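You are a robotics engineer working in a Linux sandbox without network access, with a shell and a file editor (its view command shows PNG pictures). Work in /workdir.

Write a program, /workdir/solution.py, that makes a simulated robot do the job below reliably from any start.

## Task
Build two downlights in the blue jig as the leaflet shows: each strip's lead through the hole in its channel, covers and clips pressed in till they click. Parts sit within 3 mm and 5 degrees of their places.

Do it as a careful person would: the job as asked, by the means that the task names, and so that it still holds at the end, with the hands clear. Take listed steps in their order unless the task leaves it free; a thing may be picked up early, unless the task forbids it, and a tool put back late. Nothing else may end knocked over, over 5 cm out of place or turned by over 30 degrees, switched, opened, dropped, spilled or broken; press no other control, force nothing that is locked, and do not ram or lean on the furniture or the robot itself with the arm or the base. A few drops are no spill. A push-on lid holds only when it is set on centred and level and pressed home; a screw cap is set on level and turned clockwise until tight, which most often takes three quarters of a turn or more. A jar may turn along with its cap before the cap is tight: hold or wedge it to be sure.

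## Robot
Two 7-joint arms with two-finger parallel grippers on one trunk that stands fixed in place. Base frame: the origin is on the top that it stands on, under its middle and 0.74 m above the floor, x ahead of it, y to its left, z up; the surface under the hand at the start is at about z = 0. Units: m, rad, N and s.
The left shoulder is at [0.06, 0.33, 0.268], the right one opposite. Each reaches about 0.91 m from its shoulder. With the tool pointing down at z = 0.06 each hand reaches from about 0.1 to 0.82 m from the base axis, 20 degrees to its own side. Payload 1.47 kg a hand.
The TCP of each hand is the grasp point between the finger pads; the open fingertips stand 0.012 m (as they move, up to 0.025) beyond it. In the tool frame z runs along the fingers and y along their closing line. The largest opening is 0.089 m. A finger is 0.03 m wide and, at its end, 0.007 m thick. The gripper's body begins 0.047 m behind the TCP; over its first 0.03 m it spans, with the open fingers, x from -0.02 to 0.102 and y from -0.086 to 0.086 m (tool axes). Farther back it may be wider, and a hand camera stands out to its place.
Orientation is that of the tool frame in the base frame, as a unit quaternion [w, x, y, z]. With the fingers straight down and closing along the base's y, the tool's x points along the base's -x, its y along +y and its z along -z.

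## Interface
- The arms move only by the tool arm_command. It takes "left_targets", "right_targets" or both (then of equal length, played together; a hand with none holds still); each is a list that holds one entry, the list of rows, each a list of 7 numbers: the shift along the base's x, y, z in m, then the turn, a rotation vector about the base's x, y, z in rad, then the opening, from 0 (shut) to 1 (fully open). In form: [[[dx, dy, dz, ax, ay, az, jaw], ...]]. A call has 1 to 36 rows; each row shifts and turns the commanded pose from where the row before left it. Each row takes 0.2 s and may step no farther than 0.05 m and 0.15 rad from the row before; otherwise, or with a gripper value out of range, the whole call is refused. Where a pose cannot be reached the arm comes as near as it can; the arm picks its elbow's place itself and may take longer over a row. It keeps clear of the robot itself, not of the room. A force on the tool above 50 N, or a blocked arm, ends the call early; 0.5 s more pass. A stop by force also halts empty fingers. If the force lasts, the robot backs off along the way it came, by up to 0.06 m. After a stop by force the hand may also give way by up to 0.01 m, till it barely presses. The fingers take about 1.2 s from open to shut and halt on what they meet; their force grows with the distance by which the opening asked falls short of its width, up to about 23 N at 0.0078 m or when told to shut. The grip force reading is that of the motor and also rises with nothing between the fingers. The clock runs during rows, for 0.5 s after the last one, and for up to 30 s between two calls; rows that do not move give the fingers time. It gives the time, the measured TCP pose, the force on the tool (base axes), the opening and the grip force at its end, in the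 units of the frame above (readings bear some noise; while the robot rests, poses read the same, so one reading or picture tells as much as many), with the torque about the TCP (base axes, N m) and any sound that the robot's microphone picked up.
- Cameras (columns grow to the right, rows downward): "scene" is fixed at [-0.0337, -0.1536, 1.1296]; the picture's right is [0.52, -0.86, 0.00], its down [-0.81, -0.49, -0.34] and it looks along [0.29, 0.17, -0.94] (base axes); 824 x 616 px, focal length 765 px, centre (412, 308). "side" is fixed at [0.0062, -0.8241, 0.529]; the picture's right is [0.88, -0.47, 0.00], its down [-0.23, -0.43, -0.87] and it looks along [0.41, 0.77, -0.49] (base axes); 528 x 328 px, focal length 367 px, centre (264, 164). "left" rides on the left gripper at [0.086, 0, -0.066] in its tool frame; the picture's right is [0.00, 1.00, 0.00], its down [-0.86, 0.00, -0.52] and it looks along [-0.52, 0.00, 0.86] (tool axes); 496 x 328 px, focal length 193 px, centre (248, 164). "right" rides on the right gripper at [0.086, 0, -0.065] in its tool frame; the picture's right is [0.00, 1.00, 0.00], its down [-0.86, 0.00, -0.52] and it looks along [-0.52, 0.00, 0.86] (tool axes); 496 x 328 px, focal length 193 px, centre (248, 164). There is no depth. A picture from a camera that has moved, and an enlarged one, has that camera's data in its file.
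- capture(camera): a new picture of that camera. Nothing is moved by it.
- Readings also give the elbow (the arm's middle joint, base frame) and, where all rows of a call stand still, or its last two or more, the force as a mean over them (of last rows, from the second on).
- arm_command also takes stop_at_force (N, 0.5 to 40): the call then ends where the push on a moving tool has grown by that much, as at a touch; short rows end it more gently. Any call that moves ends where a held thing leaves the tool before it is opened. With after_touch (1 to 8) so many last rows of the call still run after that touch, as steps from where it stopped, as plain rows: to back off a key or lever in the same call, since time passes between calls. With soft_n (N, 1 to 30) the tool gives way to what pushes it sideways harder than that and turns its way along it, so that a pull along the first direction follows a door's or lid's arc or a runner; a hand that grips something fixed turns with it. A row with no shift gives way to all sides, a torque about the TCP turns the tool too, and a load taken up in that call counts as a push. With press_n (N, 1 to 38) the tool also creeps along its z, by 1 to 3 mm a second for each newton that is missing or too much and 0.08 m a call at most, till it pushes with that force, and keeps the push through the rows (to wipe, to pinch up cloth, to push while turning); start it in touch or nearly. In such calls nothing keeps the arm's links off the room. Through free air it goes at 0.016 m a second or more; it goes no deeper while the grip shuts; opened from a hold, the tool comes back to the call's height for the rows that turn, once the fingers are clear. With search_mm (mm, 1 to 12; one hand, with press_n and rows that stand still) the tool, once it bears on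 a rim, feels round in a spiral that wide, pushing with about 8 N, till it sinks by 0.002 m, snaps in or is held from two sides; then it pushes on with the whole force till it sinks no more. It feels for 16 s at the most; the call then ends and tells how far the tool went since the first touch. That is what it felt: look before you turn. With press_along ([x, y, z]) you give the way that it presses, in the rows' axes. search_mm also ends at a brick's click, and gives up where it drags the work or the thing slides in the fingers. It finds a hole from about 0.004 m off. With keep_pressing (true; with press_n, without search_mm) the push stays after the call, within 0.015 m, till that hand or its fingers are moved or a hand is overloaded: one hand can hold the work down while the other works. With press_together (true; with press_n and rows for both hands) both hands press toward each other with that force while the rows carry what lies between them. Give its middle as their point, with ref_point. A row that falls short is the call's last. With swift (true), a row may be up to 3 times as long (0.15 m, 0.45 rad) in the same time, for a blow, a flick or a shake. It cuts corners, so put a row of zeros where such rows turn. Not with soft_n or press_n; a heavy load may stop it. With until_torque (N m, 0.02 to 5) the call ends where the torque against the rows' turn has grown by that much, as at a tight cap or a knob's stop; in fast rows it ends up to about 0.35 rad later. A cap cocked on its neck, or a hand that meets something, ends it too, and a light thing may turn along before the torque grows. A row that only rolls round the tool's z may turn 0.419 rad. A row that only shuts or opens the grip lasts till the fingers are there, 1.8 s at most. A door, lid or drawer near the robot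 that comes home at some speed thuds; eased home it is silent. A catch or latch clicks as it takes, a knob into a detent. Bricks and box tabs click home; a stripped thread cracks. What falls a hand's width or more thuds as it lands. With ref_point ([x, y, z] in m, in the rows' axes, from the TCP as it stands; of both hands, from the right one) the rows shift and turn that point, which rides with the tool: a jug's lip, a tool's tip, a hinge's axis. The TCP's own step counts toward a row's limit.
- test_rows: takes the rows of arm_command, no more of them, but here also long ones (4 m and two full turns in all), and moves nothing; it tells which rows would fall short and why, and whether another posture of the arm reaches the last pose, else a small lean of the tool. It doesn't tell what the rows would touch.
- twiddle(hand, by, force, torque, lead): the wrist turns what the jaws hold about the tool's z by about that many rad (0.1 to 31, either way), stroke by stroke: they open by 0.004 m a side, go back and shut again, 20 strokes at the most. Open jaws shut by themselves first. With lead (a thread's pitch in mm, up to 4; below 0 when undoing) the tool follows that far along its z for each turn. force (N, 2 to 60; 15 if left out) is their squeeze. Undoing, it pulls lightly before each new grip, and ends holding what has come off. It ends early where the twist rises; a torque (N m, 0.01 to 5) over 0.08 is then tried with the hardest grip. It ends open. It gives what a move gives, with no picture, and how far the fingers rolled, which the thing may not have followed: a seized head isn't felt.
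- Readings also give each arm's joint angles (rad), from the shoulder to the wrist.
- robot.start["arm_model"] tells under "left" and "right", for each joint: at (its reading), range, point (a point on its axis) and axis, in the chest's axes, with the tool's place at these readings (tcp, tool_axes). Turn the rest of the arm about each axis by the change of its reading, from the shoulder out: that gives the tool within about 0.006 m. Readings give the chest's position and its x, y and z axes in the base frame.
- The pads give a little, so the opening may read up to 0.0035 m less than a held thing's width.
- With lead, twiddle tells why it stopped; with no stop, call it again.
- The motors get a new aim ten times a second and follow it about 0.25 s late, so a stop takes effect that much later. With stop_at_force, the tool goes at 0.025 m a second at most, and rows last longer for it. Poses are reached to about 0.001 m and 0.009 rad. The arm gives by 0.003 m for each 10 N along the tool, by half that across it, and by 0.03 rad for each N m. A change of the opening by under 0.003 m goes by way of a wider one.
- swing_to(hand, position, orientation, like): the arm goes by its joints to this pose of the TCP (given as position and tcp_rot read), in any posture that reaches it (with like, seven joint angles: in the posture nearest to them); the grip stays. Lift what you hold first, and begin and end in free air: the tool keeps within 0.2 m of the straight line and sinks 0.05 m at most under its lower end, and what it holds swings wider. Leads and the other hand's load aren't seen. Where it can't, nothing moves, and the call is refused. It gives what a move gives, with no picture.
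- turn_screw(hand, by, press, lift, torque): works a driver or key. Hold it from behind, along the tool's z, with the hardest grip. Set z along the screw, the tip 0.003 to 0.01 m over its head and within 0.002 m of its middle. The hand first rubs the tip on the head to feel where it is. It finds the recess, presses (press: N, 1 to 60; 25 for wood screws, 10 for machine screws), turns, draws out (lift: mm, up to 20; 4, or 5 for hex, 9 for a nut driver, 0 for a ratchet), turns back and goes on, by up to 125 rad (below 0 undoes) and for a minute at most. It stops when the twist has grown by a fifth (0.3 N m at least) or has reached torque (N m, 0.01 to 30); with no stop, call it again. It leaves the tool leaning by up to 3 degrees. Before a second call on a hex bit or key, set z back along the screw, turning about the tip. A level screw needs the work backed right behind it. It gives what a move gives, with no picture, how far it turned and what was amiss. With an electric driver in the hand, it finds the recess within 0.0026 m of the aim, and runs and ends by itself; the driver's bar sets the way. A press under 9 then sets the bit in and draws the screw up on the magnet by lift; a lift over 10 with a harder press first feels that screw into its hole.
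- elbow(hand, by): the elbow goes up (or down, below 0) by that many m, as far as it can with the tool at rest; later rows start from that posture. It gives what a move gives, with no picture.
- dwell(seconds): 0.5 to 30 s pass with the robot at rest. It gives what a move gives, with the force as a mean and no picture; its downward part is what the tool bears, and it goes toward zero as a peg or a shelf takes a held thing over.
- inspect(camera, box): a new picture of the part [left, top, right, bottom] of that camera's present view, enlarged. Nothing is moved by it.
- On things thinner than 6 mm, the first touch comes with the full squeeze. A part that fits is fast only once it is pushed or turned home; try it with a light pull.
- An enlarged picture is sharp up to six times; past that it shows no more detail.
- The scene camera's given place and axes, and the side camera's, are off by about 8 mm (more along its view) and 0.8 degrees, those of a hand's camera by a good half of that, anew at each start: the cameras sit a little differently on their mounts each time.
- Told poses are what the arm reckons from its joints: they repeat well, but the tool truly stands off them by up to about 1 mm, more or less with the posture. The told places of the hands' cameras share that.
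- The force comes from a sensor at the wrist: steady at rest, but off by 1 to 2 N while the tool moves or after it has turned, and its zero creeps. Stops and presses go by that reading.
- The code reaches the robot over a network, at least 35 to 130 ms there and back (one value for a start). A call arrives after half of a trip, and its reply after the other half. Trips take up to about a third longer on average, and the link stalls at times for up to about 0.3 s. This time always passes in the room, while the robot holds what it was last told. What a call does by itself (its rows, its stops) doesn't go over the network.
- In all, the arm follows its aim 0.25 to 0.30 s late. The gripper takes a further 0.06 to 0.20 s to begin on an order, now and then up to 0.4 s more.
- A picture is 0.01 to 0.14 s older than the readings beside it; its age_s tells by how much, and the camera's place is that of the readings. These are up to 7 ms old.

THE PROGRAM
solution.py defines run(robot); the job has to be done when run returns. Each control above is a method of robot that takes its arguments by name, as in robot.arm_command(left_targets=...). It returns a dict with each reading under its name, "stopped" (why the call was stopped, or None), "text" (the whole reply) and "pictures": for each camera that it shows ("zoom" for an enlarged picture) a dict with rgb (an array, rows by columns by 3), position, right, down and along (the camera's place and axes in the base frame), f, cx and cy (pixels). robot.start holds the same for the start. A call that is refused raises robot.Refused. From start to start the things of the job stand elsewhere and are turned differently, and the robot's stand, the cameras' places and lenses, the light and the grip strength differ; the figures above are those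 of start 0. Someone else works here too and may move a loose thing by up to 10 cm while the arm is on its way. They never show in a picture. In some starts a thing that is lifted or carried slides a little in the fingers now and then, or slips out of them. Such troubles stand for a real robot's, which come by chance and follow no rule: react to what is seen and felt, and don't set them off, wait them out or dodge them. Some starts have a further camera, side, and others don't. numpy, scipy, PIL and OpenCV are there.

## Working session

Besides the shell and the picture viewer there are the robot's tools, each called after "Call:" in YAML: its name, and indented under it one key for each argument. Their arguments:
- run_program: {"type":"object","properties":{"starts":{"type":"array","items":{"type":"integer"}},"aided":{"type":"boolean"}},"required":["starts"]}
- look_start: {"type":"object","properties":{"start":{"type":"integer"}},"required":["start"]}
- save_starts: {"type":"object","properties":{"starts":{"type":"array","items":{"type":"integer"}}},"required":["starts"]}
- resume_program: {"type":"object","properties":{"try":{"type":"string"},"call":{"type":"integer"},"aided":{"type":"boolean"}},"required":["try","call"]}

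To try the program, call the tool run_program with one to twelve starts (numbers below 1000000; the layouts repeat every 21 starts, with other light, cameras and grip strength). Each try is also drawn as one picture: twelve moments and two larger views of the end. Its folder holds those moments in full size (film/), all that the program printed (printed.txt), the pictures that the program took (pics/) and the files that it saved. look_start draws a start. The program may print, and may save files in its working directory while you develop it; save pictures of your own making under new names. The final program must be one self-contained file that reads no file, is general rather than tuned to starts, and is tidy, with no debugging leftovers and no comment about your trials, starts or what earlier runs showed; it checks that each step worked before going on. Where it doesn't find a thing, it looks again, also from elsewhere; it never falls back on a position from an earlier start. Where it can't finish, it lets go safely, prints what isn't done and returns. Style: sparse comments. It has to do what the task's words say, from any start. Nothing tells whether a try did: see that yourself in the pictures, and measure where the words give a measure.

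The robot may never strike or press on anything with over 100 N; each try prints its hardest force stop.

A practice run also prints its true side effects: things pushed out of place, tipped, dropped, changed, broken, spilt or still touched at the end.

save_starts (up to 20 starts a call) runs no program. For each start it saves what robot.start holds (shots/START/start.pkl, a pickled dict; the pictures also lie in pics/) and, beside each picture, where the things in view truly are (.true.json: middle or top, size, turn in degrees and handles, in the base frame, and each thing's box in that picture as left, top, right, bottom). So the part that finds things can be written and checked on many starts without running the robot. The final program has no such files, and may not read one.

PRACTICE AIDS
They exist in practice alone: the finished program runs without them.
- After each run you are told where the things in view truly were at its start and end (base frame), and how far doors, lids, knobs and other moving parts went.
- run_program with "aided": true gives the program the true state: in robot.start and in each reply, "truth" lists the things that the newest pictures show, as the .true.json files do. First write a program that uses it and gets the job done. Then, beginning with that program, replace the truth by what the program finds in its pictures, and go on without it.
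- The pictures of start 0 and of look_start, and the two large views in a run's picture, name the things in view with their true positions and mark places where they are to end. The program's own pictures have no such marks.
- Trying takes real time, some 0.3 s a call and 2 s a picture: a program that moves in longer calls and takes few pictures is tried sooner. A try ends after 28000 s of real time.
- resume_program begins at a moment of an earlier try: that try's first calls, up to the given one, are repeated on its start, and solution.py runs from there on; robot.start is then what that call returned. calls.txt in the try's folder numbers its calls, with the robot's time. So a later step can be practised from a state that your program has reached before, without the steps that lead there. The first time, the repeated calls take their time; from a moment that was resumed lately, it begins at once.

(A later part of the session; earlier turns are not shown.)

```bash
cd /workdir && cat src/e_arm.py src/f_cell.py
```

```text
# ---------------------------------------------------------------- moving an arm

class Setback(Exception):
    """A step failed; a new look and a new attempt may mend it."""


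class Space:
    """The room that one arm has, with its hand and load, among solids and the other arm's links."""

    def __init__(self, chain, hand, solid, balls):
        self.chain, self.hand, self.solid, self.balls = chain, hand, solid, balls
        self.margin = 0.022
        self.apart_from_foot = np.linalg.norm(solid.centre[:, :2] - chain.shoulder[:2], axis=1) > 0.01
        self.posts = np.array([(*foot, z) for foot in (chain.shoulder[:2], (0, 0)) for z in np.arange(0, 0.13, 0.01)])

    def slack(self, q, travelling=True):
        """By how much a posture is clearer than it must be, in several respects."""
        T, centres, radii = self.chain.body(q)
        hand = self.hand.at(T)
        links, own = self.solid.distances(centres) - radii, hand.distances(centres[:11]) - radii[:11]
        between = np.linalg.norm(centres[9:, None] - centres[:3], axis=2) - radii[9:, None] - radii[:3]
        across = np.linalg.norm(centres[:, None] - self.balls[0], axis=2) - radii[:, None] - self.balls[1]
        # The robot keeps room for wide open fingers beside its own posts.
        spread_fingers = finger_boxes(FULL_OPENING).at(T).distances(self.posts)
        gaps = [links[self.apart_from_foot, 3:].min() - 0.02, links[:, 7:].min() - 0.008, own.min() - 0.005,
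                spread_fingers.min() - 0.059,
                between.min(), across.min() - 0.02, (hand.distances(self.balls[0]) - self.balls[1]).min() - 0.015]
        if travelling:
            gaps += [hand.gap(self.solid, 0.04) - self.margin, hand.lowest() - 0.075]
        return np.array(gaps)

    def follows(self, q, start, end):
        """The posture after a straight move of the tool, or None if the links cannot follow it."""
        for share in np.linspace(0, 1, 2 + int(norm((end - start)[:3, 3]) / 0.05))[1:]:
            before, q = q, self.chain.solve(pose(start[:3, 3] + share * (end - start)[:3, 3], end[:3, :3]), q)
            if q is None or np.abs(q - before).max() > 0.6 or self.slack(q, False).min() < 0:
                return None
        return q

    def posture(self, hover, goal=None):
        """A clear posture at hover from which the tool can go straight to goal."""
        for q in self.chain.postures(hover):
            for start, end in [(hover, hover)] + ([] if goal is None else [(hover, goal), (goal, hover)]):
                q = None if q is None else self.follows(q, start, end)
            if q is not None:
                return q
        return None

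    def swings(self, a, b):
        """Whether the joints can go straight from one posture to another; a tight end must be left steadily."""
        slack_a, slack_b = self.slack(a) - 0.003, self.slack(b) - 0.003
        length = np.abs(b - a) @ [0.45, 0.45, 0.3, 0.35, 0.2, 0.25, 0.1]
        shares = np.linspace(0, 1, 3 + int(length / 0.025))[1:-1]
        for share in np.concatenate([shares[i::4] for i in (2, 0, 1, 3)]):
            need = np.minimum(slack_a + 0.05 * share * length, slack_b + 0.05 * (1 - share) * length)
            if (self.slack(a + share * (b - a)) < np.minimum(need, 0)).any():
                return False
        return True

    def detours(self, a, b, random):
        for height, aside, q in itertools.product((0.05, 0.13), (0 * EX, EX, EY, -EY, -EX), (a, b)):
            yield self.chain.solve(pose(height * EZ + 0.07 * aside) @ self.chain.forward(q)[0], q)
        for i in range(90):
            q = a + random.random() * (b - a)
            upright = np.array([q[0] + q[2], -0.2, 0, 1.9, 0, 1.4, q[6]])
            q = q + random.random() * (upright - q) + random.normal(0, 0.05 + 0.006 * i, 7)
            yield np.clip(q, self.chain.low, self.chain.high)

    def route(self, a, b, random, direct=True):
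        """Postures that lead from a to b by straight swings."""
        if direct and self.swings(a, b):
            return [b]
        trees = [[a]], [[b]]
        for q in self.detours(a, b, random):
            if q is None or self.slack(q).min() < 0:
                continue
            joined = []
            for tree in trees:
                nearest = sorted(tree, key=lambda path: 2 * len(path) + np.abs(path[-1] - q).sum())[:4]
                path = next((path + [q] for path in nearest if self.swings(path[-1], q)), None)
                if path:
                    tree.append(path)
                    joined.append(path)
            if len(joined) == 2:
                return joined[0][1:] + joined[1][-2::-1]
        return None


class Arm:
    """One arm with its gripper and camera; load is the held thing, in the tool's frame."""

    def __init__(self, cell, name):
        start = cell.robot.start
        self.cell, self.robot, self.name = cell, cell.robot, name
        self.chain = Chain(start, name)
        self.side = np.sign(self.chain.shoulder[1])
        self.correction = pose()
        self.lens = Picture(start["pictures"][name], self.correction, Boxes.of())
        self.mount = inv(self.pose) @ self.lens.told
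        self.jaw, self.load, self.grasp, self.width = self.opening, None, None, 0.0
        self.rest, self.hover, self.strain = self.q, None, np.zeros(3)

    @property
    def pose(self):
        return pose(self.cell.state[self.name + "_position"], from_quaternion(self.cell.state[self.name + "_tcp_rot"]))

    @property
    def q(self):
        return np.array(self.cell.state[self.name + "_joint angles"])

    @property
    def opening(self):
        return max(self.cell.state[self.name + "_gripper_width"], 0)

    @property
    def other(self):
        return next(arm for arm in self.cell.arms if arm is not self)

    def hand(self):
        return Boxes.join([hand_boxes(self.opening)] + ([self.load.boxes] if self.load else []))

    def space(self, hand, other_q=None, solid=None):
        T, *balls = self.other.chain.body(self.other.rest if other_q is None else other_q)
        return Space(self.chain, hand, Boxes.join([solid or self.cell.solid(), self.other.hand().at(T)]), balls)

    def call(self, control, **arguments):
        """Makes a call, listens for clicks and notices a lost load; returns why the call was stopped, if it was."""
        cell, start = self.cell, self.pose
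        cell.state = control(**arguments)
        stopped = cell.state["stopped"] or ""
        cell.clicked |= any(sound in str(cell.state.get("heard")) for sound in ("snap", "click"))
        if self.load and ("held thing" in stopped or self.opening < max(self.width - 0.005, 0.4 * self.width)):
            back = (start - self.pose)[:3, 3]
            cell.to_check.append(self.pose[:3, 3] + back * 0.07 / max(norm(back), 0.07))
            lost, self.load = self.load, None
            raise Setback(f"the {lost.shape.name} slipped out of its grip")
        return stopped

    def rows(self, rows, **options):
        rows = [[*map(float, row), min(self.jaw / FULL_OPENING, 1.0)] for row in rows]
        return self.call(self.robot.arm_command, **{self.name + "_targets": [rows]}, **options)

    def grip(self, opening):
        if opening != self.jaw:
            self.jaw = float(opening)
            self.rows(np.zeros((1, 6)))

    def glide(self, goal, step=0.02, still=2, **options):
        """A straight move; the rows at its end let the arm come to rest."""
        start, self.strain = pose(self.strain) @ self.pose, np.zeros(3)
        way = np.concatenate([goal[:3, 3] - start[:3, 3], rotvec(goal[:3, :3] @ start[:3, :3].T)])
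        count = min(1 + int(max(norm(way[:3]) / step, norm(way[3:]) / 0.1)), 36 - still)
        stopped = self.rows([way / count] * count + [np.zeros(6)] * still, **options)
        if not stopped and apart(goal, self.pose)[0] > 0.002:
            self.strain = (goal - self.pose)[:3, 3]
        return stopped

    def stride(self, q, goal=None, halvings=3):
        """A straight swing of the joints, in shorter parts if it is refused as a whole."""
        T = self.chain.forward(q)[0] if goal is None else goal
        try:
            stopped = self.call(self.robot.swing_to, hand=self.name, position=T[:3, 3].tolist(),
                                orientation=to_quaternion(T[:3, :3]), like=q.tolist())
        except self.robot.Refused:
            if not halvings:
                raise
            self.stride((self.q + q) / 2, None, halvings - 1)
            self.stride(q, goal, halvings - 1)
        else:
            if stopped:
                raise Setback(stopped)

    def swing(self, q, goal=None):
        """Goes to a posture along a clear route; goal is the exact pose that the posture stands for."""
        self.hover, self.strain = None, np.zeros(3)
        space = self.space(self.hand(), self.other.q)
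        for direct, space.margin in ((True, 0.022), (False, 0.015), (False, 0.008)):
            route = space.route(self.q, q, self.cell.random, direct)
            if route is None:
                continue
            try:
                for posture in [stage for a, b in zip([self.q] + route, route) for stage in self.chain.stages(a, b)]:
                    self.stride(posture, goal if posture is q else None)
                self.call(self.robot.dwell, seconds=0.5)
                self.hover = self.pose
                return
            except self.robot.Refused:
                continue
        raise Setback(f"the {self.name} arm found no way")

    def park(self):
        if np.abs(self.q - self.rest).max() > 0.15:
            self.swing(self.rest)

    def shot(self, box):
        return self.robot.inspect(camera=self.name, box=[float(v) for v in box])["pictures"]["zoom"]

    def picture(self, shot):
        """The camera's place is reckoned from the tool's, so that the two always agree."""
        shot = dict(shot, position=apply(self.pose, self.mount[:3, 3]))
        return Picture(shot, self.correction, Boxes.join(hand_boxes(a.opening).at(a.pose) for a in self.cell.arms))

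    def close_up(self, points, border=0.008):
        """A picture enlarged round some points."""
        self.lens.told = self.pose @ self.mount
        size = self.lens.size
        uv = np.clip(self.lens.project((points[:, None] + block(*[-border, border] * 3)).reshape(-1, 3)), 0, size)
        half = size / 2 * np.clip((np.ptp(uv, axis=0) / size).max(), 1 / 5, 1)
        middle = np.clip((uv.min(0) + uv.max(0)) / 2, half, size - half)
        return self.picture(self.shot([*(middle - half), *(middle + half)]))

    def panorama(self):
        """The whole view at twice the resolution, joined from its four quarters, with close-ups of red patches."""
        w, h = self.lens.size / 2
        tiles = [[self.shot([u, v, u + w, v + h]) for u in (0, w)] for v in (0, h)]
        rgb = np.vstack([np.hstack([tile["rgb"] for tile in row]) for row in tiles])
        picture = self.picture(dict(tiles[0][0], rgb=rgb))
        for place, _ in red_patches(picture):
            if (len(picture.details) < 4 and self.cell.inside(place) and norm(place - picture.eye) < 0.48
                    and not any(detail.frames(detail.project(place), 70) for detail in picture.details)):
                picture.details.append(self.close_up(place[None]))
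        return picture


# ---------------------------------------------------------------- the work cell and what is known of it

def aimed(eye, target, heading):
    """A camera at eye that looks at target, with the top of its picture toward heading."""
    level = rot(EZ * heading) @ np.array([-EY, -EX, -EZ]).T
    return pose(eye, aligning(-EZ, unit(target - eye)) @ level)


class Cell:
    """The robot, the bench and the things on it. Walls stand at the bench's left and far edges."""

    def __init__(self, robot):
        self.robot, self.state = robot, robot.start
        self.random = np.random.default_rng(0)
        self.arms = [Arm(self, name) for name in HANDS]
        feet = [ARM_FOOT.at(pose(arm.chain.shoulder * [1, 1, 0])) for arm in self.arms]
        self.stand = Thing(Shape("stand", Boxes.join([STAND, *feet])), pose())
        links = np.vstack([arm.chain.body(arm.q)[1][:, :2] for arm in self.arms])
        self.low, self.high = links.min(0) - 0.06, links.max(0) + 0.06
        self.things, self.fitted, self.unseen, self.jig = [self.stand], [], [], None
        self.tried, self.to_check, self.clicked = [], [], False

    def solid(self, *without):
        x, y = self.high / MM + 10
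        room = Boxes.of((-2000, 2000, -2000, 2000, -500, 0), (x, x + 500, -2000, 2000, 0, 2000),
                        (-2000, 2000, y, y + 500, 0, 2000), *self.unseen)
        return Boxes.join([room.at(pose(EZ * -1e-4)), self.others(*without)])

    def others(self, *without):
        return solids(thing for thing in self.things if thing not in without)

    def loose(self, shape=None):
        return [t for t in self.things if t.shape in PARTS and t not in self.fitted and shape in (None, t.shape)]

    def housings(self):
        return [thing for thing in self.fitted if thing.shape is HOUSING]

    def missing(self):
        return [shape for shape in PARTS if lacks(self.things, shape)]

    def unsure(self):
        return [thing for thing in self.loose() if thing.look is not thing.shape and thing.belief < 0.8]

    def shunned(self, arm, T):
        """An added cost for a grasp or a target like one that has been tried before."""
        return sum(1.5 + (arm is by) for by, before in self.tried
                   if norm((T - before)[:3, 3]) < 0.012 and apart(T, before)[1] < 10 * DEG)

    def inside(self, point):
        return (point[:2] > self.low).all() and (point[:2] < self.high).all()

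    def widen(self, picture, doubt):
        for corner in mat_corners(picture):
            self.low, self.high = np.minimum(self.low, corner + doubt), np.maximum(self.high, corner - doubt)

    def choose_rests(self):
        for arm in self.arms:
            space = arm.space(hand_boxes(FULL_OPENING))
            postures = [np.array([arm.side * bearing * DEG * arm.chain.axes[0, 2], -0.6, 0, 2.2, 0, 1.54, 0])
                        for bearing in (45, 35, 25, 15, 5)]
            arm.rest = max(postures, key=lambda q: min(*space.slack(q), 0.004))

    def go_to_view(self, arms, cameras):
        """Brings one of the arms' cameras to the first of some poses that it can take, and returns that arm."""
        hand = hand_boxes(FULL_OPENING)
        spaces = {arm: arm.space(hand) for arm in arms}
        failures = 0
        for camera, arm in itertools.product(cameras, arms):
            T = camera @ inv(arm.mount)
            q = spaces[arm].posture(T) if hand.at(T).gap(spaces[arm].solid, 0.03) > 0.025 else None
            if q is None or q[3] > 2.85:
                continue
            try:
                arm.other.park()
                arm.swing(q, T)
                arm.grip(FULL_OPENING)
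                return arm
            except Setback:
                failures += 1
                if failures == 2:
                    break
        return None

    def overview(self, x, y, height=0.38, aside=(0, 0)):
        """A wide picture of a place from above, or from as near to that as an arm can come; in a list."""
        target = np.array([x, y, 0])
        arms = sorted(self.arms, key=lambda arm: abs(norm(target - arm.chain.shoulder * [1, 1, 0]) - 0.3))
        bearing = math.atan2(y - arms[0].chain.shoulder[1], x - arms[0].chain.shoulder[0])
        shifts = [np.zeros(3)] + [rot(EZ * (bearing + a * DEG)) @ EX * far
                                  for far in (0.06, 0.12, 0.2) for a in (0, 50, -50, 100, -100, 180)]
        cameras = [aimed(target + [*aside, height] + shift, target, heading)
                   for shift in shifts for heading in (bearing / 2, bearing + 1.2, bearing - 1.2)]
        arm = self.go_to_view(arms, cameras)
        return [arm.panorama()] if arm else []

    def tour(self, aside=(0, 0)):
        """Pictures of the whole bench."""
        pictures = []
        for far, left in ((0, 2), (0, 3), (0, 4), (1, 4), (1, 3), (1, 2), (1, 1), (1, 0), (0, 0), (0, 1)):
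            y = np.linspace(self.low[1] + 0.17, self.high[1] - 0.17, 5)[left]
            for picture in self.overview(self.high[0] - 0.26 if far else 0.2, y, aside=aside):
                self.widen(picture, 0.012)
                self.choose_rests()
                pictures.append(picture)
        return pictures

    def calibrate(self, arm):
        """Finds how a hand's camera sits on its mount, by looking at the jig from several sides."""
        pictures, fits = [], []
        for bearing, lean, distance, aside, ahead in (
                (60, 31, 0.24, 0, 0), (0, 10, 0.26, 0.13, 0), (0, 10, 0.26, -0.13, 0), (-60, 31, 0.36, 0, 0.08),
                (-125, 31, 0.22, 0, 0.03), (-150, 20, 0.33, 0, 0.04), (-90, 25, 0.27, 0, 0.03), (25, 25, 0.3, 0, 0.03),
                (-40, 20, 0.25, 0, 0.02)):
            frame = flat(*self.jig.position, bearing * DEG * arm.side)
            target = apply(frame, [ahead, aside * arm.side, 0.03])
            away = frame[:3, :3] @ rot(EY * lean * DEG) @ EZ
            cameras = [aimed(target + away * (distance + more), target, yaw_of(frame)) for more in (0, 0.04)]
            if len(pictures) < 6 and self.go_to_view([arm], cameras):
                pictures.append(arm.close_up(apply(self.jig.T, ring(-70, 70, -115, 115, 36) * MM)))
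        for reach, shifts in ((0.012, (0, -0.016, 0.016)), (0.006, (0,)), (0.002, (0,))):
            guesses = [pose(shift) @ self.jig.T for shift in itertools.product(shifts, repeat=3)]
            fits = [(picture, fit) for picture in pictures for fit in itertools.islice(filter(
                lambda fit: fit.support > 0.7, (fit_pose(JIG, T, [picture], reach=reach) for T in guesses)), 1)]
            if fits:
                arm.correction[:], self.jig.T = solve_mount(*zip(*fits))
        if len(fits) < 3:
            raise Setback(f"the {arm.name} camera could not be calibrated on the jig")

    def explore(self):
        """Learns the bench, the jig, the cameras' mounts and all things. Till then the hands keep high."""
        for shot in self.robot.start["pictures"].values():
            if shot["along"][2] < -0.7:
                self.widen(Picture(shot, pose(), Boxes.of()), 0.03)
        far, low_things = self.high[0] / MM, (-200, 2000, -2000, 2000, 0, 80)
        self.unseen = [low_things, (far - 130, 2000, -2000, 2000, 0, 260), (far - 200, 2000, -2000, 2000, 0, 170)]
        self.choose_rests()
        pictures = self.tour()
        jig, match = max((spot_jig(picture) for picture in pictures), key=lambda spot: spot[1], default=(None, 0))
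        if match < 0.4:
            raise Setback("the jig was not found")
        self.jig = Thing(JIG, jig)
        self.things = [self.stand, self.jig] + find_furniture(pictures, self.low, self.high)
        if any(thing.shape is LEAFLET for thing in self.things):
            self.unseen = [low_things]
        for arm in self.arms[::-1]:
            self.calibrate(arm)
        self.low = self.high = self.jig.position[:2]
        for picture in pictures:
            self.widen(picture, 0.012)
        self.things = [self.stand, self.jig] + find_furniture(pictures, self.low, self.high)
        self.unseen.remove(low_things)
        self.update(pictures, [])
        self.look_closer()

    def update(self, pictures, suspects):
        """Forgets the suspect things whose places the pictures show, and finds whatever is then lacking."""
        stale = [thing for thing in suspects if sum(
            picture.shows(thing.boxes.corners(), self.others(thing).grown(-0.003)).mean() for picture in pictures) > 1.2]
        for new, old in itertools.product(find_furniture(pictures, self.low, self.high, self.things), self.things):
            moved = apart(new.T, old.T)[0]
            if new.shape is old.shape in (RACK, HOLDER) and moved < 0.15 and new.belief > (
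                    0.5 if moved > 0.008 else old.belief):
                old.T, old.belief = new.T, new.belief
        self.things = [thing for thing in self.things if thing not in stale]
        DEBUG("update", self, pictures, stale)
        self.things += find_sunk(pictures, self.things, self.housings())
        plain, doubtful = find_parts(pictures, self.things, self.inside, stale)
        self.things += plain
        hints = stale + doubtful + [Thing(STRIP, housing.T @ twin @ seat_of(STRIP) @ turn(EX, roll))
                                    for housing in self.housings() for twin in TWINS for roll in (0, math.pi)]
        while strays := find_strays(pictures, self.things, self.inside, hints):
            self.things += strays
        self.things += find_clips(pictures, self.things, self.inside)

    def look_round(self, point, count=3, aside=0.09, height=0.3):
        """Finds the loose parts near a point anew."""
        bearings = (self.random.random() + np.arange(count)) * 2 * math.pi / count
        pictures = [picture for a in bearings
                    for picture in self.overview(*point[:2], height, (aside * math.cos(a), aside * math.sin(a)))]
        self.update(pictures, [thing for thing in self.loose() if norm((thing.position - point)[:2]) < 0.2])

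    def look_closer(self):
        for thing in self.unsure():
            self.look_round(thing.position)

    def look_everywhere(self):
        """Tours the bench, looks closer at unsure finds, and under the housings' rims if a part is still missing."""
        self.update(self.tour(self.random.uniform(-0.06, 0.06, 2)), self.loose())
        self.look_closer()
        if self.missing():
            self.look_round(self.jig.position, 8, 0.18, 0.26)
```

```bash
cd /workdir && cat src/g_plan.py
```

```text
# ---------------------------------------------------------------- choosing grasps

class Grasp:
    """The tool's pose in a part's frame. Only a firm grasp is used to fit the part."""

    def __init__(self, tool, width, cost, firm):
        self.tool, self.width, self.cost, self.firm = tool, width, cost, firm


def grasp_family(shape, closing, approach, width, tips, tilts, cost=0.0, firm_below=0.0, per_degree=0.06):
    """Grasps across width mm. Each tip is (x, y, z, cost): where the fingers' end, or its leading corner, comes."""
    family, width = {}, width * MM
    for (*tip, dear), tilt, twin, flip in itertools.product(tips, tilts, TWINS, TWINS):
        frame = pose(np.array(tip) * MM, np.column_stack([cross(closing, approach), closing, approach]))
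        tool = twin @ frame @ turn(EY, tilt * DEG) @ pose((np.sign(tilt) * 0.016, 0, -fingertip(width))) @ flip
        total = cost + dear + per_degree * abs(tilt)
        pads = (finger_boxes(width, width - 0.003).only(side).at(tool) for side in ([0], [2]))
        if hand_boxes(width + MM).at(tool).gap(shape.boxes) > 0 and all(pad.gap(shape.boxes) < 0 for pad in pads):
            family[tuple(np.round(tool, 5).flat)] = Grasp(tool, width, total, total < firm_below)
    return list(family.values())


@functools.lru_cache
def grasps(shape):
    def along(y, z, places=(0, 15, 30, 45)):
        return [(x, y, z, 0.05 * x) for x in places] + [(-x, y, z, 0.05 * x) for x in places]

    tilts, few = (0, 12, -12, 25, -25, 40, -40, 55, -55), (0, 25, -25)
    taper = unit((0, 9.5, -7.5))
    families = {
        HOUSING: [(EY, -EZ, 20, along(0, 37, (0, 15, 25)), tilts, 0, 2),
                  (EY, -EZ, 22.5, along(1.25, 37, (0, 15)), few, 0, 2),
                  (EY, -EZ, 25, along(0, 37, (0, 15)), few, 0, 2),
                  (EY, -EZ, 37, along(26, 49.5, (0, 15)), (0,), 0, 2),
                  (EY, EZ, 82, along(0, 16, (0, 30)), few, 2),
                  (EZ, -EY, 48, along(20, 24, (0, 45)), few, 2)],
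        STRIP: [(EY, -EZ, 15, along(0, -6), (0,), 0, 2),
                (EY, -EZ, 15, along(0, -9), tilts[1:], 0, 2),
                (EZ, -EY, 1.6, along(-3, -0.8, (24, 36, 50)), tilts[:7], 1),
                (EX, -EY, 7, [(0, -1, z, 0) for z in (-21, -27, -34, -42)], (0,), 4),
                (EX, -EY, 7, [(0, -1.5, -34, 0)], (-45, -25, 25, 45), 4),
                (EY, EZ, 5, [(x, 0, -27, 0.05 * x) for x in (0, 10)], tilts, 2.5, 0, 0.02),
                (EX, EZ, 7, [(0, y, -27, 0.05 * y) for y in (0, 10)], tilts, 2.5, 0, 0.02),
                (EY, EZ, 15, along(0, 4, (24, 36, 50)), tilts[:7], 2),
                (EZ, -EX, 1.6, [(44, y, -0.8, 0.05 * abs(y)) for y in (-9, 0, 9)], few, 4.5)],
        REFLECTOR: [(EY, -EZ, 31, along(0, -6), (0,), 0, 2),
                    (EY, -EZ, 31, along(0, -8), tilts[1:], 0.3, 2),
                    (EY, EZ, 31, along(0, -2), few, 2),
                    (EZ, -EY, 21.5, along(-14, -10.75), few, 2),
                    (taper, cross(taper, EX), 32, along(-5.5, -13), few, 2.5),
                    (EY, -EZ, 2, along(14.5, -8, (0, 15, 30, 40)), few, 3.5)],
        COVER: [(EY, -EZ, 37, along(0, -6.5), tilts[:3], 0, 2),
                (EY, -EZ, 37, along(0, -12), tilts[3:], 1),
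                (EY, EZ, 37, along(0, -1.5), few, 2),
                (EZ, -EY, 14, along(-5, -7), few, 2)],
        CLIP: [(EY, -EX, 20, [(-3.2, 0, z, 0.1 * abs(z - 4)) for z in (4, 8, 12)], (-55, -62, -48, -69), 0, 9, 0),
               (EY, -EZ, 20, [(x, 0, z, 0.1 * z) for x in (0, 10) for z in (0, 7)], (0,), 0, 9),
               (EY, -EZ, 20, [(x, 0, 0, 0) for x in (-4, 0, 4)], (15, 30), 0, 9, 0.01),
               (EY, -EX, 20, [(x, 0, z, 0.05 * abs(z - 3) + 0.3 * (x + 3)) for x in (-3, -1) for z in range(-15, 25, 3)],
                (0,), 1),
               (EY, -EX, 20, [(-3.2, 0, z, 0) for z in (-3, 1, 5, 11)], (-35, -22, -10, 10, 22, 35, 50), 1.5, 0, 0.02),
               (EY, EZ, 20, [(0, 0, 10, 0)], (0, 25), 2),
               (EX, -EY, 9, [(0, y, z, 0.1 * y) for y in (-3, 3) for z in (-13, -1, 10)], few, 2.5),
               (EX, -EY, 5, [(0, y, 21, 0.1 * y) for y in (-3, 3)], (0,), 3),
               (EZ, -EX, 35, [(-3, y, 0, 0.05 * abs(y)) for y in range(-12, 13, 3)], (0,), 3),
               (EZ, -EX, 35, [(-3.2, y, 0, 0) for y in (-4, 0, 4)], tilts[1:7], 3.5, 0, 0.03),
               (EZ, -EY, 35, [(x, -2, 0, 0.05 * abs(x)) for x in (-10, 0, 10)], (0, 25, -25, 45, -45), 4),
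               *[(EZ, way, 35, [(*(way * depth + cross(EZ, way) * aside), 0.2 * (3 - depth) + 0.06 * abs(aside))
                                for depth in (0, 3) for aside in (-12, 0, 12)], (0,), 4.5)
                 for way in (rot(EZ * roll * DEG) @ EX for roll in range(15, 180, 15))]]}
    return [grasp for kind in PARTS if kind.name == shape.name
            for family in families[kind] for grasp in grasp_family(shape, *family)]


class Visit:
    """A straight way of an arm from a hover to a goal, where it grips or lets go, and back."""

    def __init__(self, goal, back, opening, cost):
        self.goal, self.back, self.opening, self.cost = goal, back, opening, cost
        self.arm = self.grasp = self.held = self.hover = self.q = self.target = None

    def before(self, distance):
        return pose(self.back * distance) @ self.goal


def access(goal, width, solid, backs):
    """How the gripper alone can come to a goal and open there, or None."""
    solid = solid.near(goal[:3, 3], 0.26)
    if hand_boxes(width).at(goal).gap(solid, 0.002) < 0.6 * MM:
        return None
    for (spare, outside, cost), back in itertools.product(((7, 3, 0), (4.5, 2, 0.3), (3, 1, 1), (1.8, 0, 3)), backs):
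        widest = width + 2 * (spare + outside) * MM
        hand = Boxes.join([finger_boxes(widest, width), palm_boxes(widest).grown(3 * MM)]).at(goal)
        if hand.swept(back * 0.06).gap(solid, 0.002) > 0.6 * MM:
            tight = finger_boxes(width).at(raised(goal, 0.003)).gap(solid, 0.003)
            return Visit(goal, back, width + 2 * spare * MM, cost + 0.5 * (3 - tight / MM))
    return None


def reached(visit, arm, load, solid, other_q=None):
    """A copy of a visit with a hover and a posture for that arm, or None; load is in the tool's frame."""
    hand = Boxes.join([hand_boxes(visit.opening), load])
    space = arm.space(hand, other_q, solid)
    high = max(0.06, 0.115 - hand.at(visit.goal).lowest())
    clear = (visit.before(d) for d in (high, 0.05, high + 0.03) if hand.at(visit.before(d)).gap(space.solid) > 0.012
             and hand.at(visit.before(0.05)).swept(visit.back * (d - 0.05)).gap(space.solid, 0.002) > MM)
    for hover in itertools.islice(clear, 2):
        q = space.posture(hover, visit.goal)
        if q is not None:
            visit = copy.copy(visit)
            visit.arm, visit.hover, visit.q = arm, hover, q
            visit.cost += 0.1 * abs(q[6]) + 0.4 * abs(q[2]) + 0.3 * q[4] ** 2 + 2 * max(1.1 - q[3], q[3] - 2.8, 0)
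            visit.cost += np.interp(space.slack(q), (-0.05, -0.005, 0, 0.015), (4, 2, 0.3, 0)).sum()
            return visit
    return None


def cheapest(options, work_out, limit=math.inf):
    """The cheapest visit that work_out makes of (least cost, *arguments) options, or None."""
    best = None
    for least, *arguments in sorted(options, key=lambda option: option[0]):
        if least > limit - 0.05:
            break
        visit = work_out(*arguments)
        if visit and visit.cost + least < limit:
            best, limit = visit, visit.cost + least
            best.cost = limit
    return best


class Target:
    """Where a part is to go: a pose in the frame of the thing that takes it, or on the bench."""

    def __init__(self, base, seat, cost=0.0):
        self.base, self.seat, self.cost = base, seat, cost

    @property
    def T(self):
        return self.base.T @ self.seat if self.base else self.seat

    def release(self, load, width):
        """The tool's pose for letting go; the fingers stay above a housing's channel and above the bench."""
        goal = self.T @ inv(load.T)
        if self.base and self.base.shape is HOUSING and load.shape is not CLIP:
            short = 0.049 - finger_boxes(width).at(inv(self.base.T) @ goal).lowest()
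            return raised(goal, np.clip(short, 0, {STRIP: 0.033, REFLECTOR: 0.013}.get(load.shape, 0.003)))
        return raised(goal, np.clip(1.2 * MM - finger_boxes(width).at(goal).lowest(), 0, 0.003))


class Planner:
    """Plans for one thing among the others as they now stand."""

    def __init__(self, cell, thing, extra=Boxes.of()):
        self.cell, self.thing, self.shape = cell, thing, thing.shape
        self.solid = Boxes.join([cell.solid(thing), extra])
        self.suits = functools.lru_cache(None)(
            lambda arm, grasp, *targets: self.put(arm, inv(grasp.tool), grasp.width, targets))

    def put(self, arm, held, width, targets):
        """The visit that sets the part, held at that pose in the tool's frame, on one of the targets."""
        load = Thing(self.shape, held)

        def work_out(target, goal):
            visit = access(goal, width, self.solid, [EZ])
            if visit:
                visit.target = target
                return reached(visit, arm, load.boxes, self.solid)
            return None

        options = []
        for target, twin in itertools.product(targets, TWINS):
            shunned = self.cell.shunned(None, target.T) + self.cell.shunned(None, target.T @ HALF_TURN)
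            target = Target(target.base, target.seat @ twin, target.cost + shunned)
            if (target.T @ inv(held))[2, 2] < -0.25:
                options.append((target.cost, target, target.release(load, width)))
        options = sorted(options, key=lambda option: option[0])[:48]
        return next(filter(None, (cheapest(options[i:i + 4], work_out) for i in range(0, len(options), 4))), None)

    def pick(self, usable=lambda arm, grasp: True, firm=False, limit=math.inf):
        """The cheapest visit that takes the part up with a usable grasp. Where room is short, the fingers come
        leaning or twisted, and set the part straight as they shut."""
        usable = functools.lru_cache(None)(usable)
        body, beside = self.thing.boxes, self.solid.near(self.thing.position, self.shape.radius + 0.05)
        corners = body.corners()

        def snags(back):
            return body.swept(back * 0.05).gap(beside, 0) < body.gap(beside, 0) - 0.002

        @functools.lru_cache(None)
        def way_in(grasp, lean, twist):
            deeper = 0 if self.shape is CLIP else 0.45 * grasp.width * math.sin(abs(lean) * DEG)
            tool, tip = grasp.tool @ pose(EZ * deeper), pose(EZ * (fingertip(grasp.width) - 0.004))
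            goal = self.thing.T @ tool @ tip @ turn(EX, lean * DEG) @ inv(tip)
            width = grasp.width + abs(lean) * 0.15 * MM
            if twist:
                goal = pose(self.thing.position) @ turn(EZ, twist * DEG) @ pose(-self.thing.position) @ goal
                across = (corners - goal[:3, 3]) @ goal[:3, 1]
                goal, width = goal @ pose(EY * (across.min() + across.max()) / 2), round(np.ptp(across), 3)
            if goal[2, 2] > -0.3 or abs(goal[2, 1]) > 0.65 or finger_boxes(width).at(goal).gap(beside, MM) < 0.6 * MM:
                return None
            upward = unit(EZ - goal[2, 1] * goal[:3, 1])
            visit = access(goal, width, self.solid, sorted([upward, -goal[:3, 2]], key=snags))
            if visit:
                visit.grasp, visit.held, visit.cost = grasp, inv(tool), visit.cost + 4 * snags(visit.back)
            return visit

        def work_out(arm, grasp, skew):
            visit = way_in(grasp, *skew)
            visit = visit and reached(visit, arm, self.shape.boxes.at(visit.held), self.solid)
            return visit if visit and usable(arm, grasp) else None

        twists = (0, 8, -8, 16, -16, 24, -24, 32, -32) if self.shape is CLIP and not firm else (0,)
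        most = 8 if firm and self.shape in (REFLECTOR, COVER) else 16 if firm or self.shape in (HOUSING, CLIP) else 36
        leans = [lean for lean in (0, 8, -8, 16, -16, 26, -26, 36, -36) if abs(lean) <= most]
        options = []
        for grasp, arm in itertools.product(grasps(self.shape), self.cell.arms):
            goal = self.thing.T @ grasp.tool
            if (grasp.firm or not firm) and goal[2, 2] < -0.1:
                cost = grasp.cost + self.cell.shunned(arm, goal)
                options += [(cost + 0.15 * abs(lean) + 3 * grasp.width * abs(twist), arm, grasp, (lean, twist))
                            for lean in leans for twist in twists]
        return cheapest(options, work_out, limit)

    def move(self, targets, firm=False, limit=math.inf):
        """A pick after which the same hand can set the part on one of the targets."""
        return self.pick(lambda arm, grasp: self.suits(arm, grasp, *targets), firm, limit)

    def meeting(self, giver, held, width, targets, spacing=0.0045):
        """The visits of giver and taker for passing the part to a grasp that suits one of the targets."""
        taker, first = giver.other, inv(held)
        leaving = hand_boxes(width + 0.012, width).at(first).swept(first[:3, 2] * -0.06)
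        fitting = (grasp for grasp in sorted(grasps(self.shape), key=lambda grasp: grasp.cost)
                   if grasp.firm and hand_boxes(grasp.width + 0.014, grasp.width).at(grasp.tool)
                   .swept(grasp.tool[:3, 2] * -0.06).gap(leaving) > spacing
                   and self.suits(taker, grasp, *targets))
        for grasp in itertools.islice(fitting, 4):
            facing = pose(rotation=aligning(unit(first[:3, 2] - grasp.tool[:3, 2]), EY * -giver.side))
            turns = [turn(EZ, yaw * DEG) @ turn(EX, dip * DEG) @ turn(EY, roll * DEG) @ facing
                     for yaw in (0, 30, -30) for dip in (0, 20, -20) for roll in range(0, 360, 30)]
            turns.sort(key=lambda R: sum((R @ tool)[2, 2] - 0.3 * (R @ tool)[2, 0] for tool in (first, grasp.tool)))
            for height, R in itertools.product((0.17, 0.24), turns[:10]):
                T = pose((0.3, 0, height)) @ R
                give = reached(Visit(T @ first, -(T @ first)[:3, 2], width + 0.012, 0),
                               giver, self.shape.boxes.at(held), self.solid)
                if not give or hand_boxes(width).at(give.goal).gap(self.solid) < 0.015:
                    continue
                goal = T @ grasp.tool
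                take = access(goal, grasp.width, self.solid, [-goal[:3, 2]])
                take = take and reached(take, taker, Boxes.of(), self.solid, giver.chain.solve(give.goal, give.q))
                if take:
                    take.grasp, take.held = grasp, inv(grasp.tool)
                    return give, take
        return None

    def press(self):
        """A visit of shut fingertips to the top of the part."""
        def work_out(arm, goal):
            visit = access(goal, 0.0, self.solid, [EZ])
            return visit and reached(visit, arm, Boxes.of(), self.solid)

        top = apply(self.thing.T, EZ * self.shape.corners[:, 2].max()) + EZ * fingertip(0)
        return cheapest([(100 * abs(shift), arm, flat(*top, yaw_of(self.thing.T) + yaw * DEG) @ pose(EX * shift)
                          @ FINGERS_DOWN) for arm in self.cell.arms for yaw in (0, 180, 90, 270)
                         for shift in (0, 0.008, -0.008)], work_out)

    def free_spots(self):
        """Clear places on the bench that the arms reach easily, with their costs."""
        cell = self.cell
        spots = np.array(list(itertools.product(np.arange(0.12, cell.high[0] - 0.12, 0.02),
                                                np.arange(cell.low[1] + 0.12, cell.high[1] - 0.16, 0.02), [0.01])))
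        room = self.solid.only(self.solid.centre[:, 2] > 0).distances(spots).min(0)
        stretch = np.min([np.linalg.norm((spots - arm.chain.shoulder)[:, :2], axis=1) for arm in cell.arms], 0)
        costs = (60 * np.maximum(self.shape.radius + 0.06 - room, 0) + 60 * np.maximum(np.abs(stretch - 0.39) - 0.1, 0)
                 + 2 * np.linalg.norm(spots - self.thing.position, axis=1))
        costs[room < 0.04] = math.inf
        for _ in range(6):
            best = costs.argmin()
            if costs[best] < math.inf:
                yield spots[best], costs[best]
            costs[np.linalg.norm(spots - spots[best], axis=1) < 0.1] = math.inf

    def on_bench(self, T, cost, body=None):
        """In a list, a target where the part, turned as in T, just touches the bench, if there is room."""
        body = body or self.shape.boxes
        T = raised(T, -body.at(T).lowest())
        return [Target(None, T, cost)] if body.at(raised(T, 0.016)).gap(self.solid) > 0.015 else []

    def parking(self, seats=None, rack=True):
        """Targets where the part rests, or falls from its edge to rest, so that it can be taken up firmly again."""
        def ready(T):
            later = copy.copy(self)
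            later.thing = Thing(self.shape, T)
            return later.move(seats, True, 1.5) if seats else later.pick(firm=True, limit=1.5)

        slots = [Target(base, pose((0, y * MM, 0.0536))) for base in self.cell.things for y in (-72, 72, -24, 24)
                 if rack and base.shape is RACK and base.belief > 0.45 and self.shape is STRIP]
        targets = [slot for slot in slots
                   if STRIP.boxes.at(slot.T).gap(self.cell.others(self.thing, slot.base)) > 0.008]
        rest = turn(EY, 90 * DEG) if self.shape is CLIP else pose()
        rolls = {HOUSING: (0,), STRIP: (0,), REFLECTOR: (0, 20, -20)}.get(self.shape, (0, 30, -30, 55, -55))
        for spot, cost in self.free_spots():
            for yaw in range(0, 360 if self.shape is CLIP else 180, 45):
                frame = flat(*spot, yaw * DEG)
                for later in filter(None, (ready(target.T) for target in self.on_bench(frame @ rest, 0))):
                    for roll in rolls:
                        targets += self.on_bench(frame @ turn(EX, roll * DEG) @ rest,
                                                 5 + cost + later.cost + 0.03 * abs(roll))
            if len(targets) >= 8 * len(rolls):
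                break
        return targets

    def anywhere(self, held, width):
        """Targets for laying the part on the bench however it is held."""
        body = Boxes.join([self.shape.boxes, finger_boxes(width).grown(2 * MM).at(inv(held))])
        return [target for spot, cost in self.free_spots() for yaw in (0, 60, -60, 120, -120)
                for target in self.on_bench(flat(*spot, yaw * DEG) @ FINGERS_DOWN @ held, cost, body)]
```

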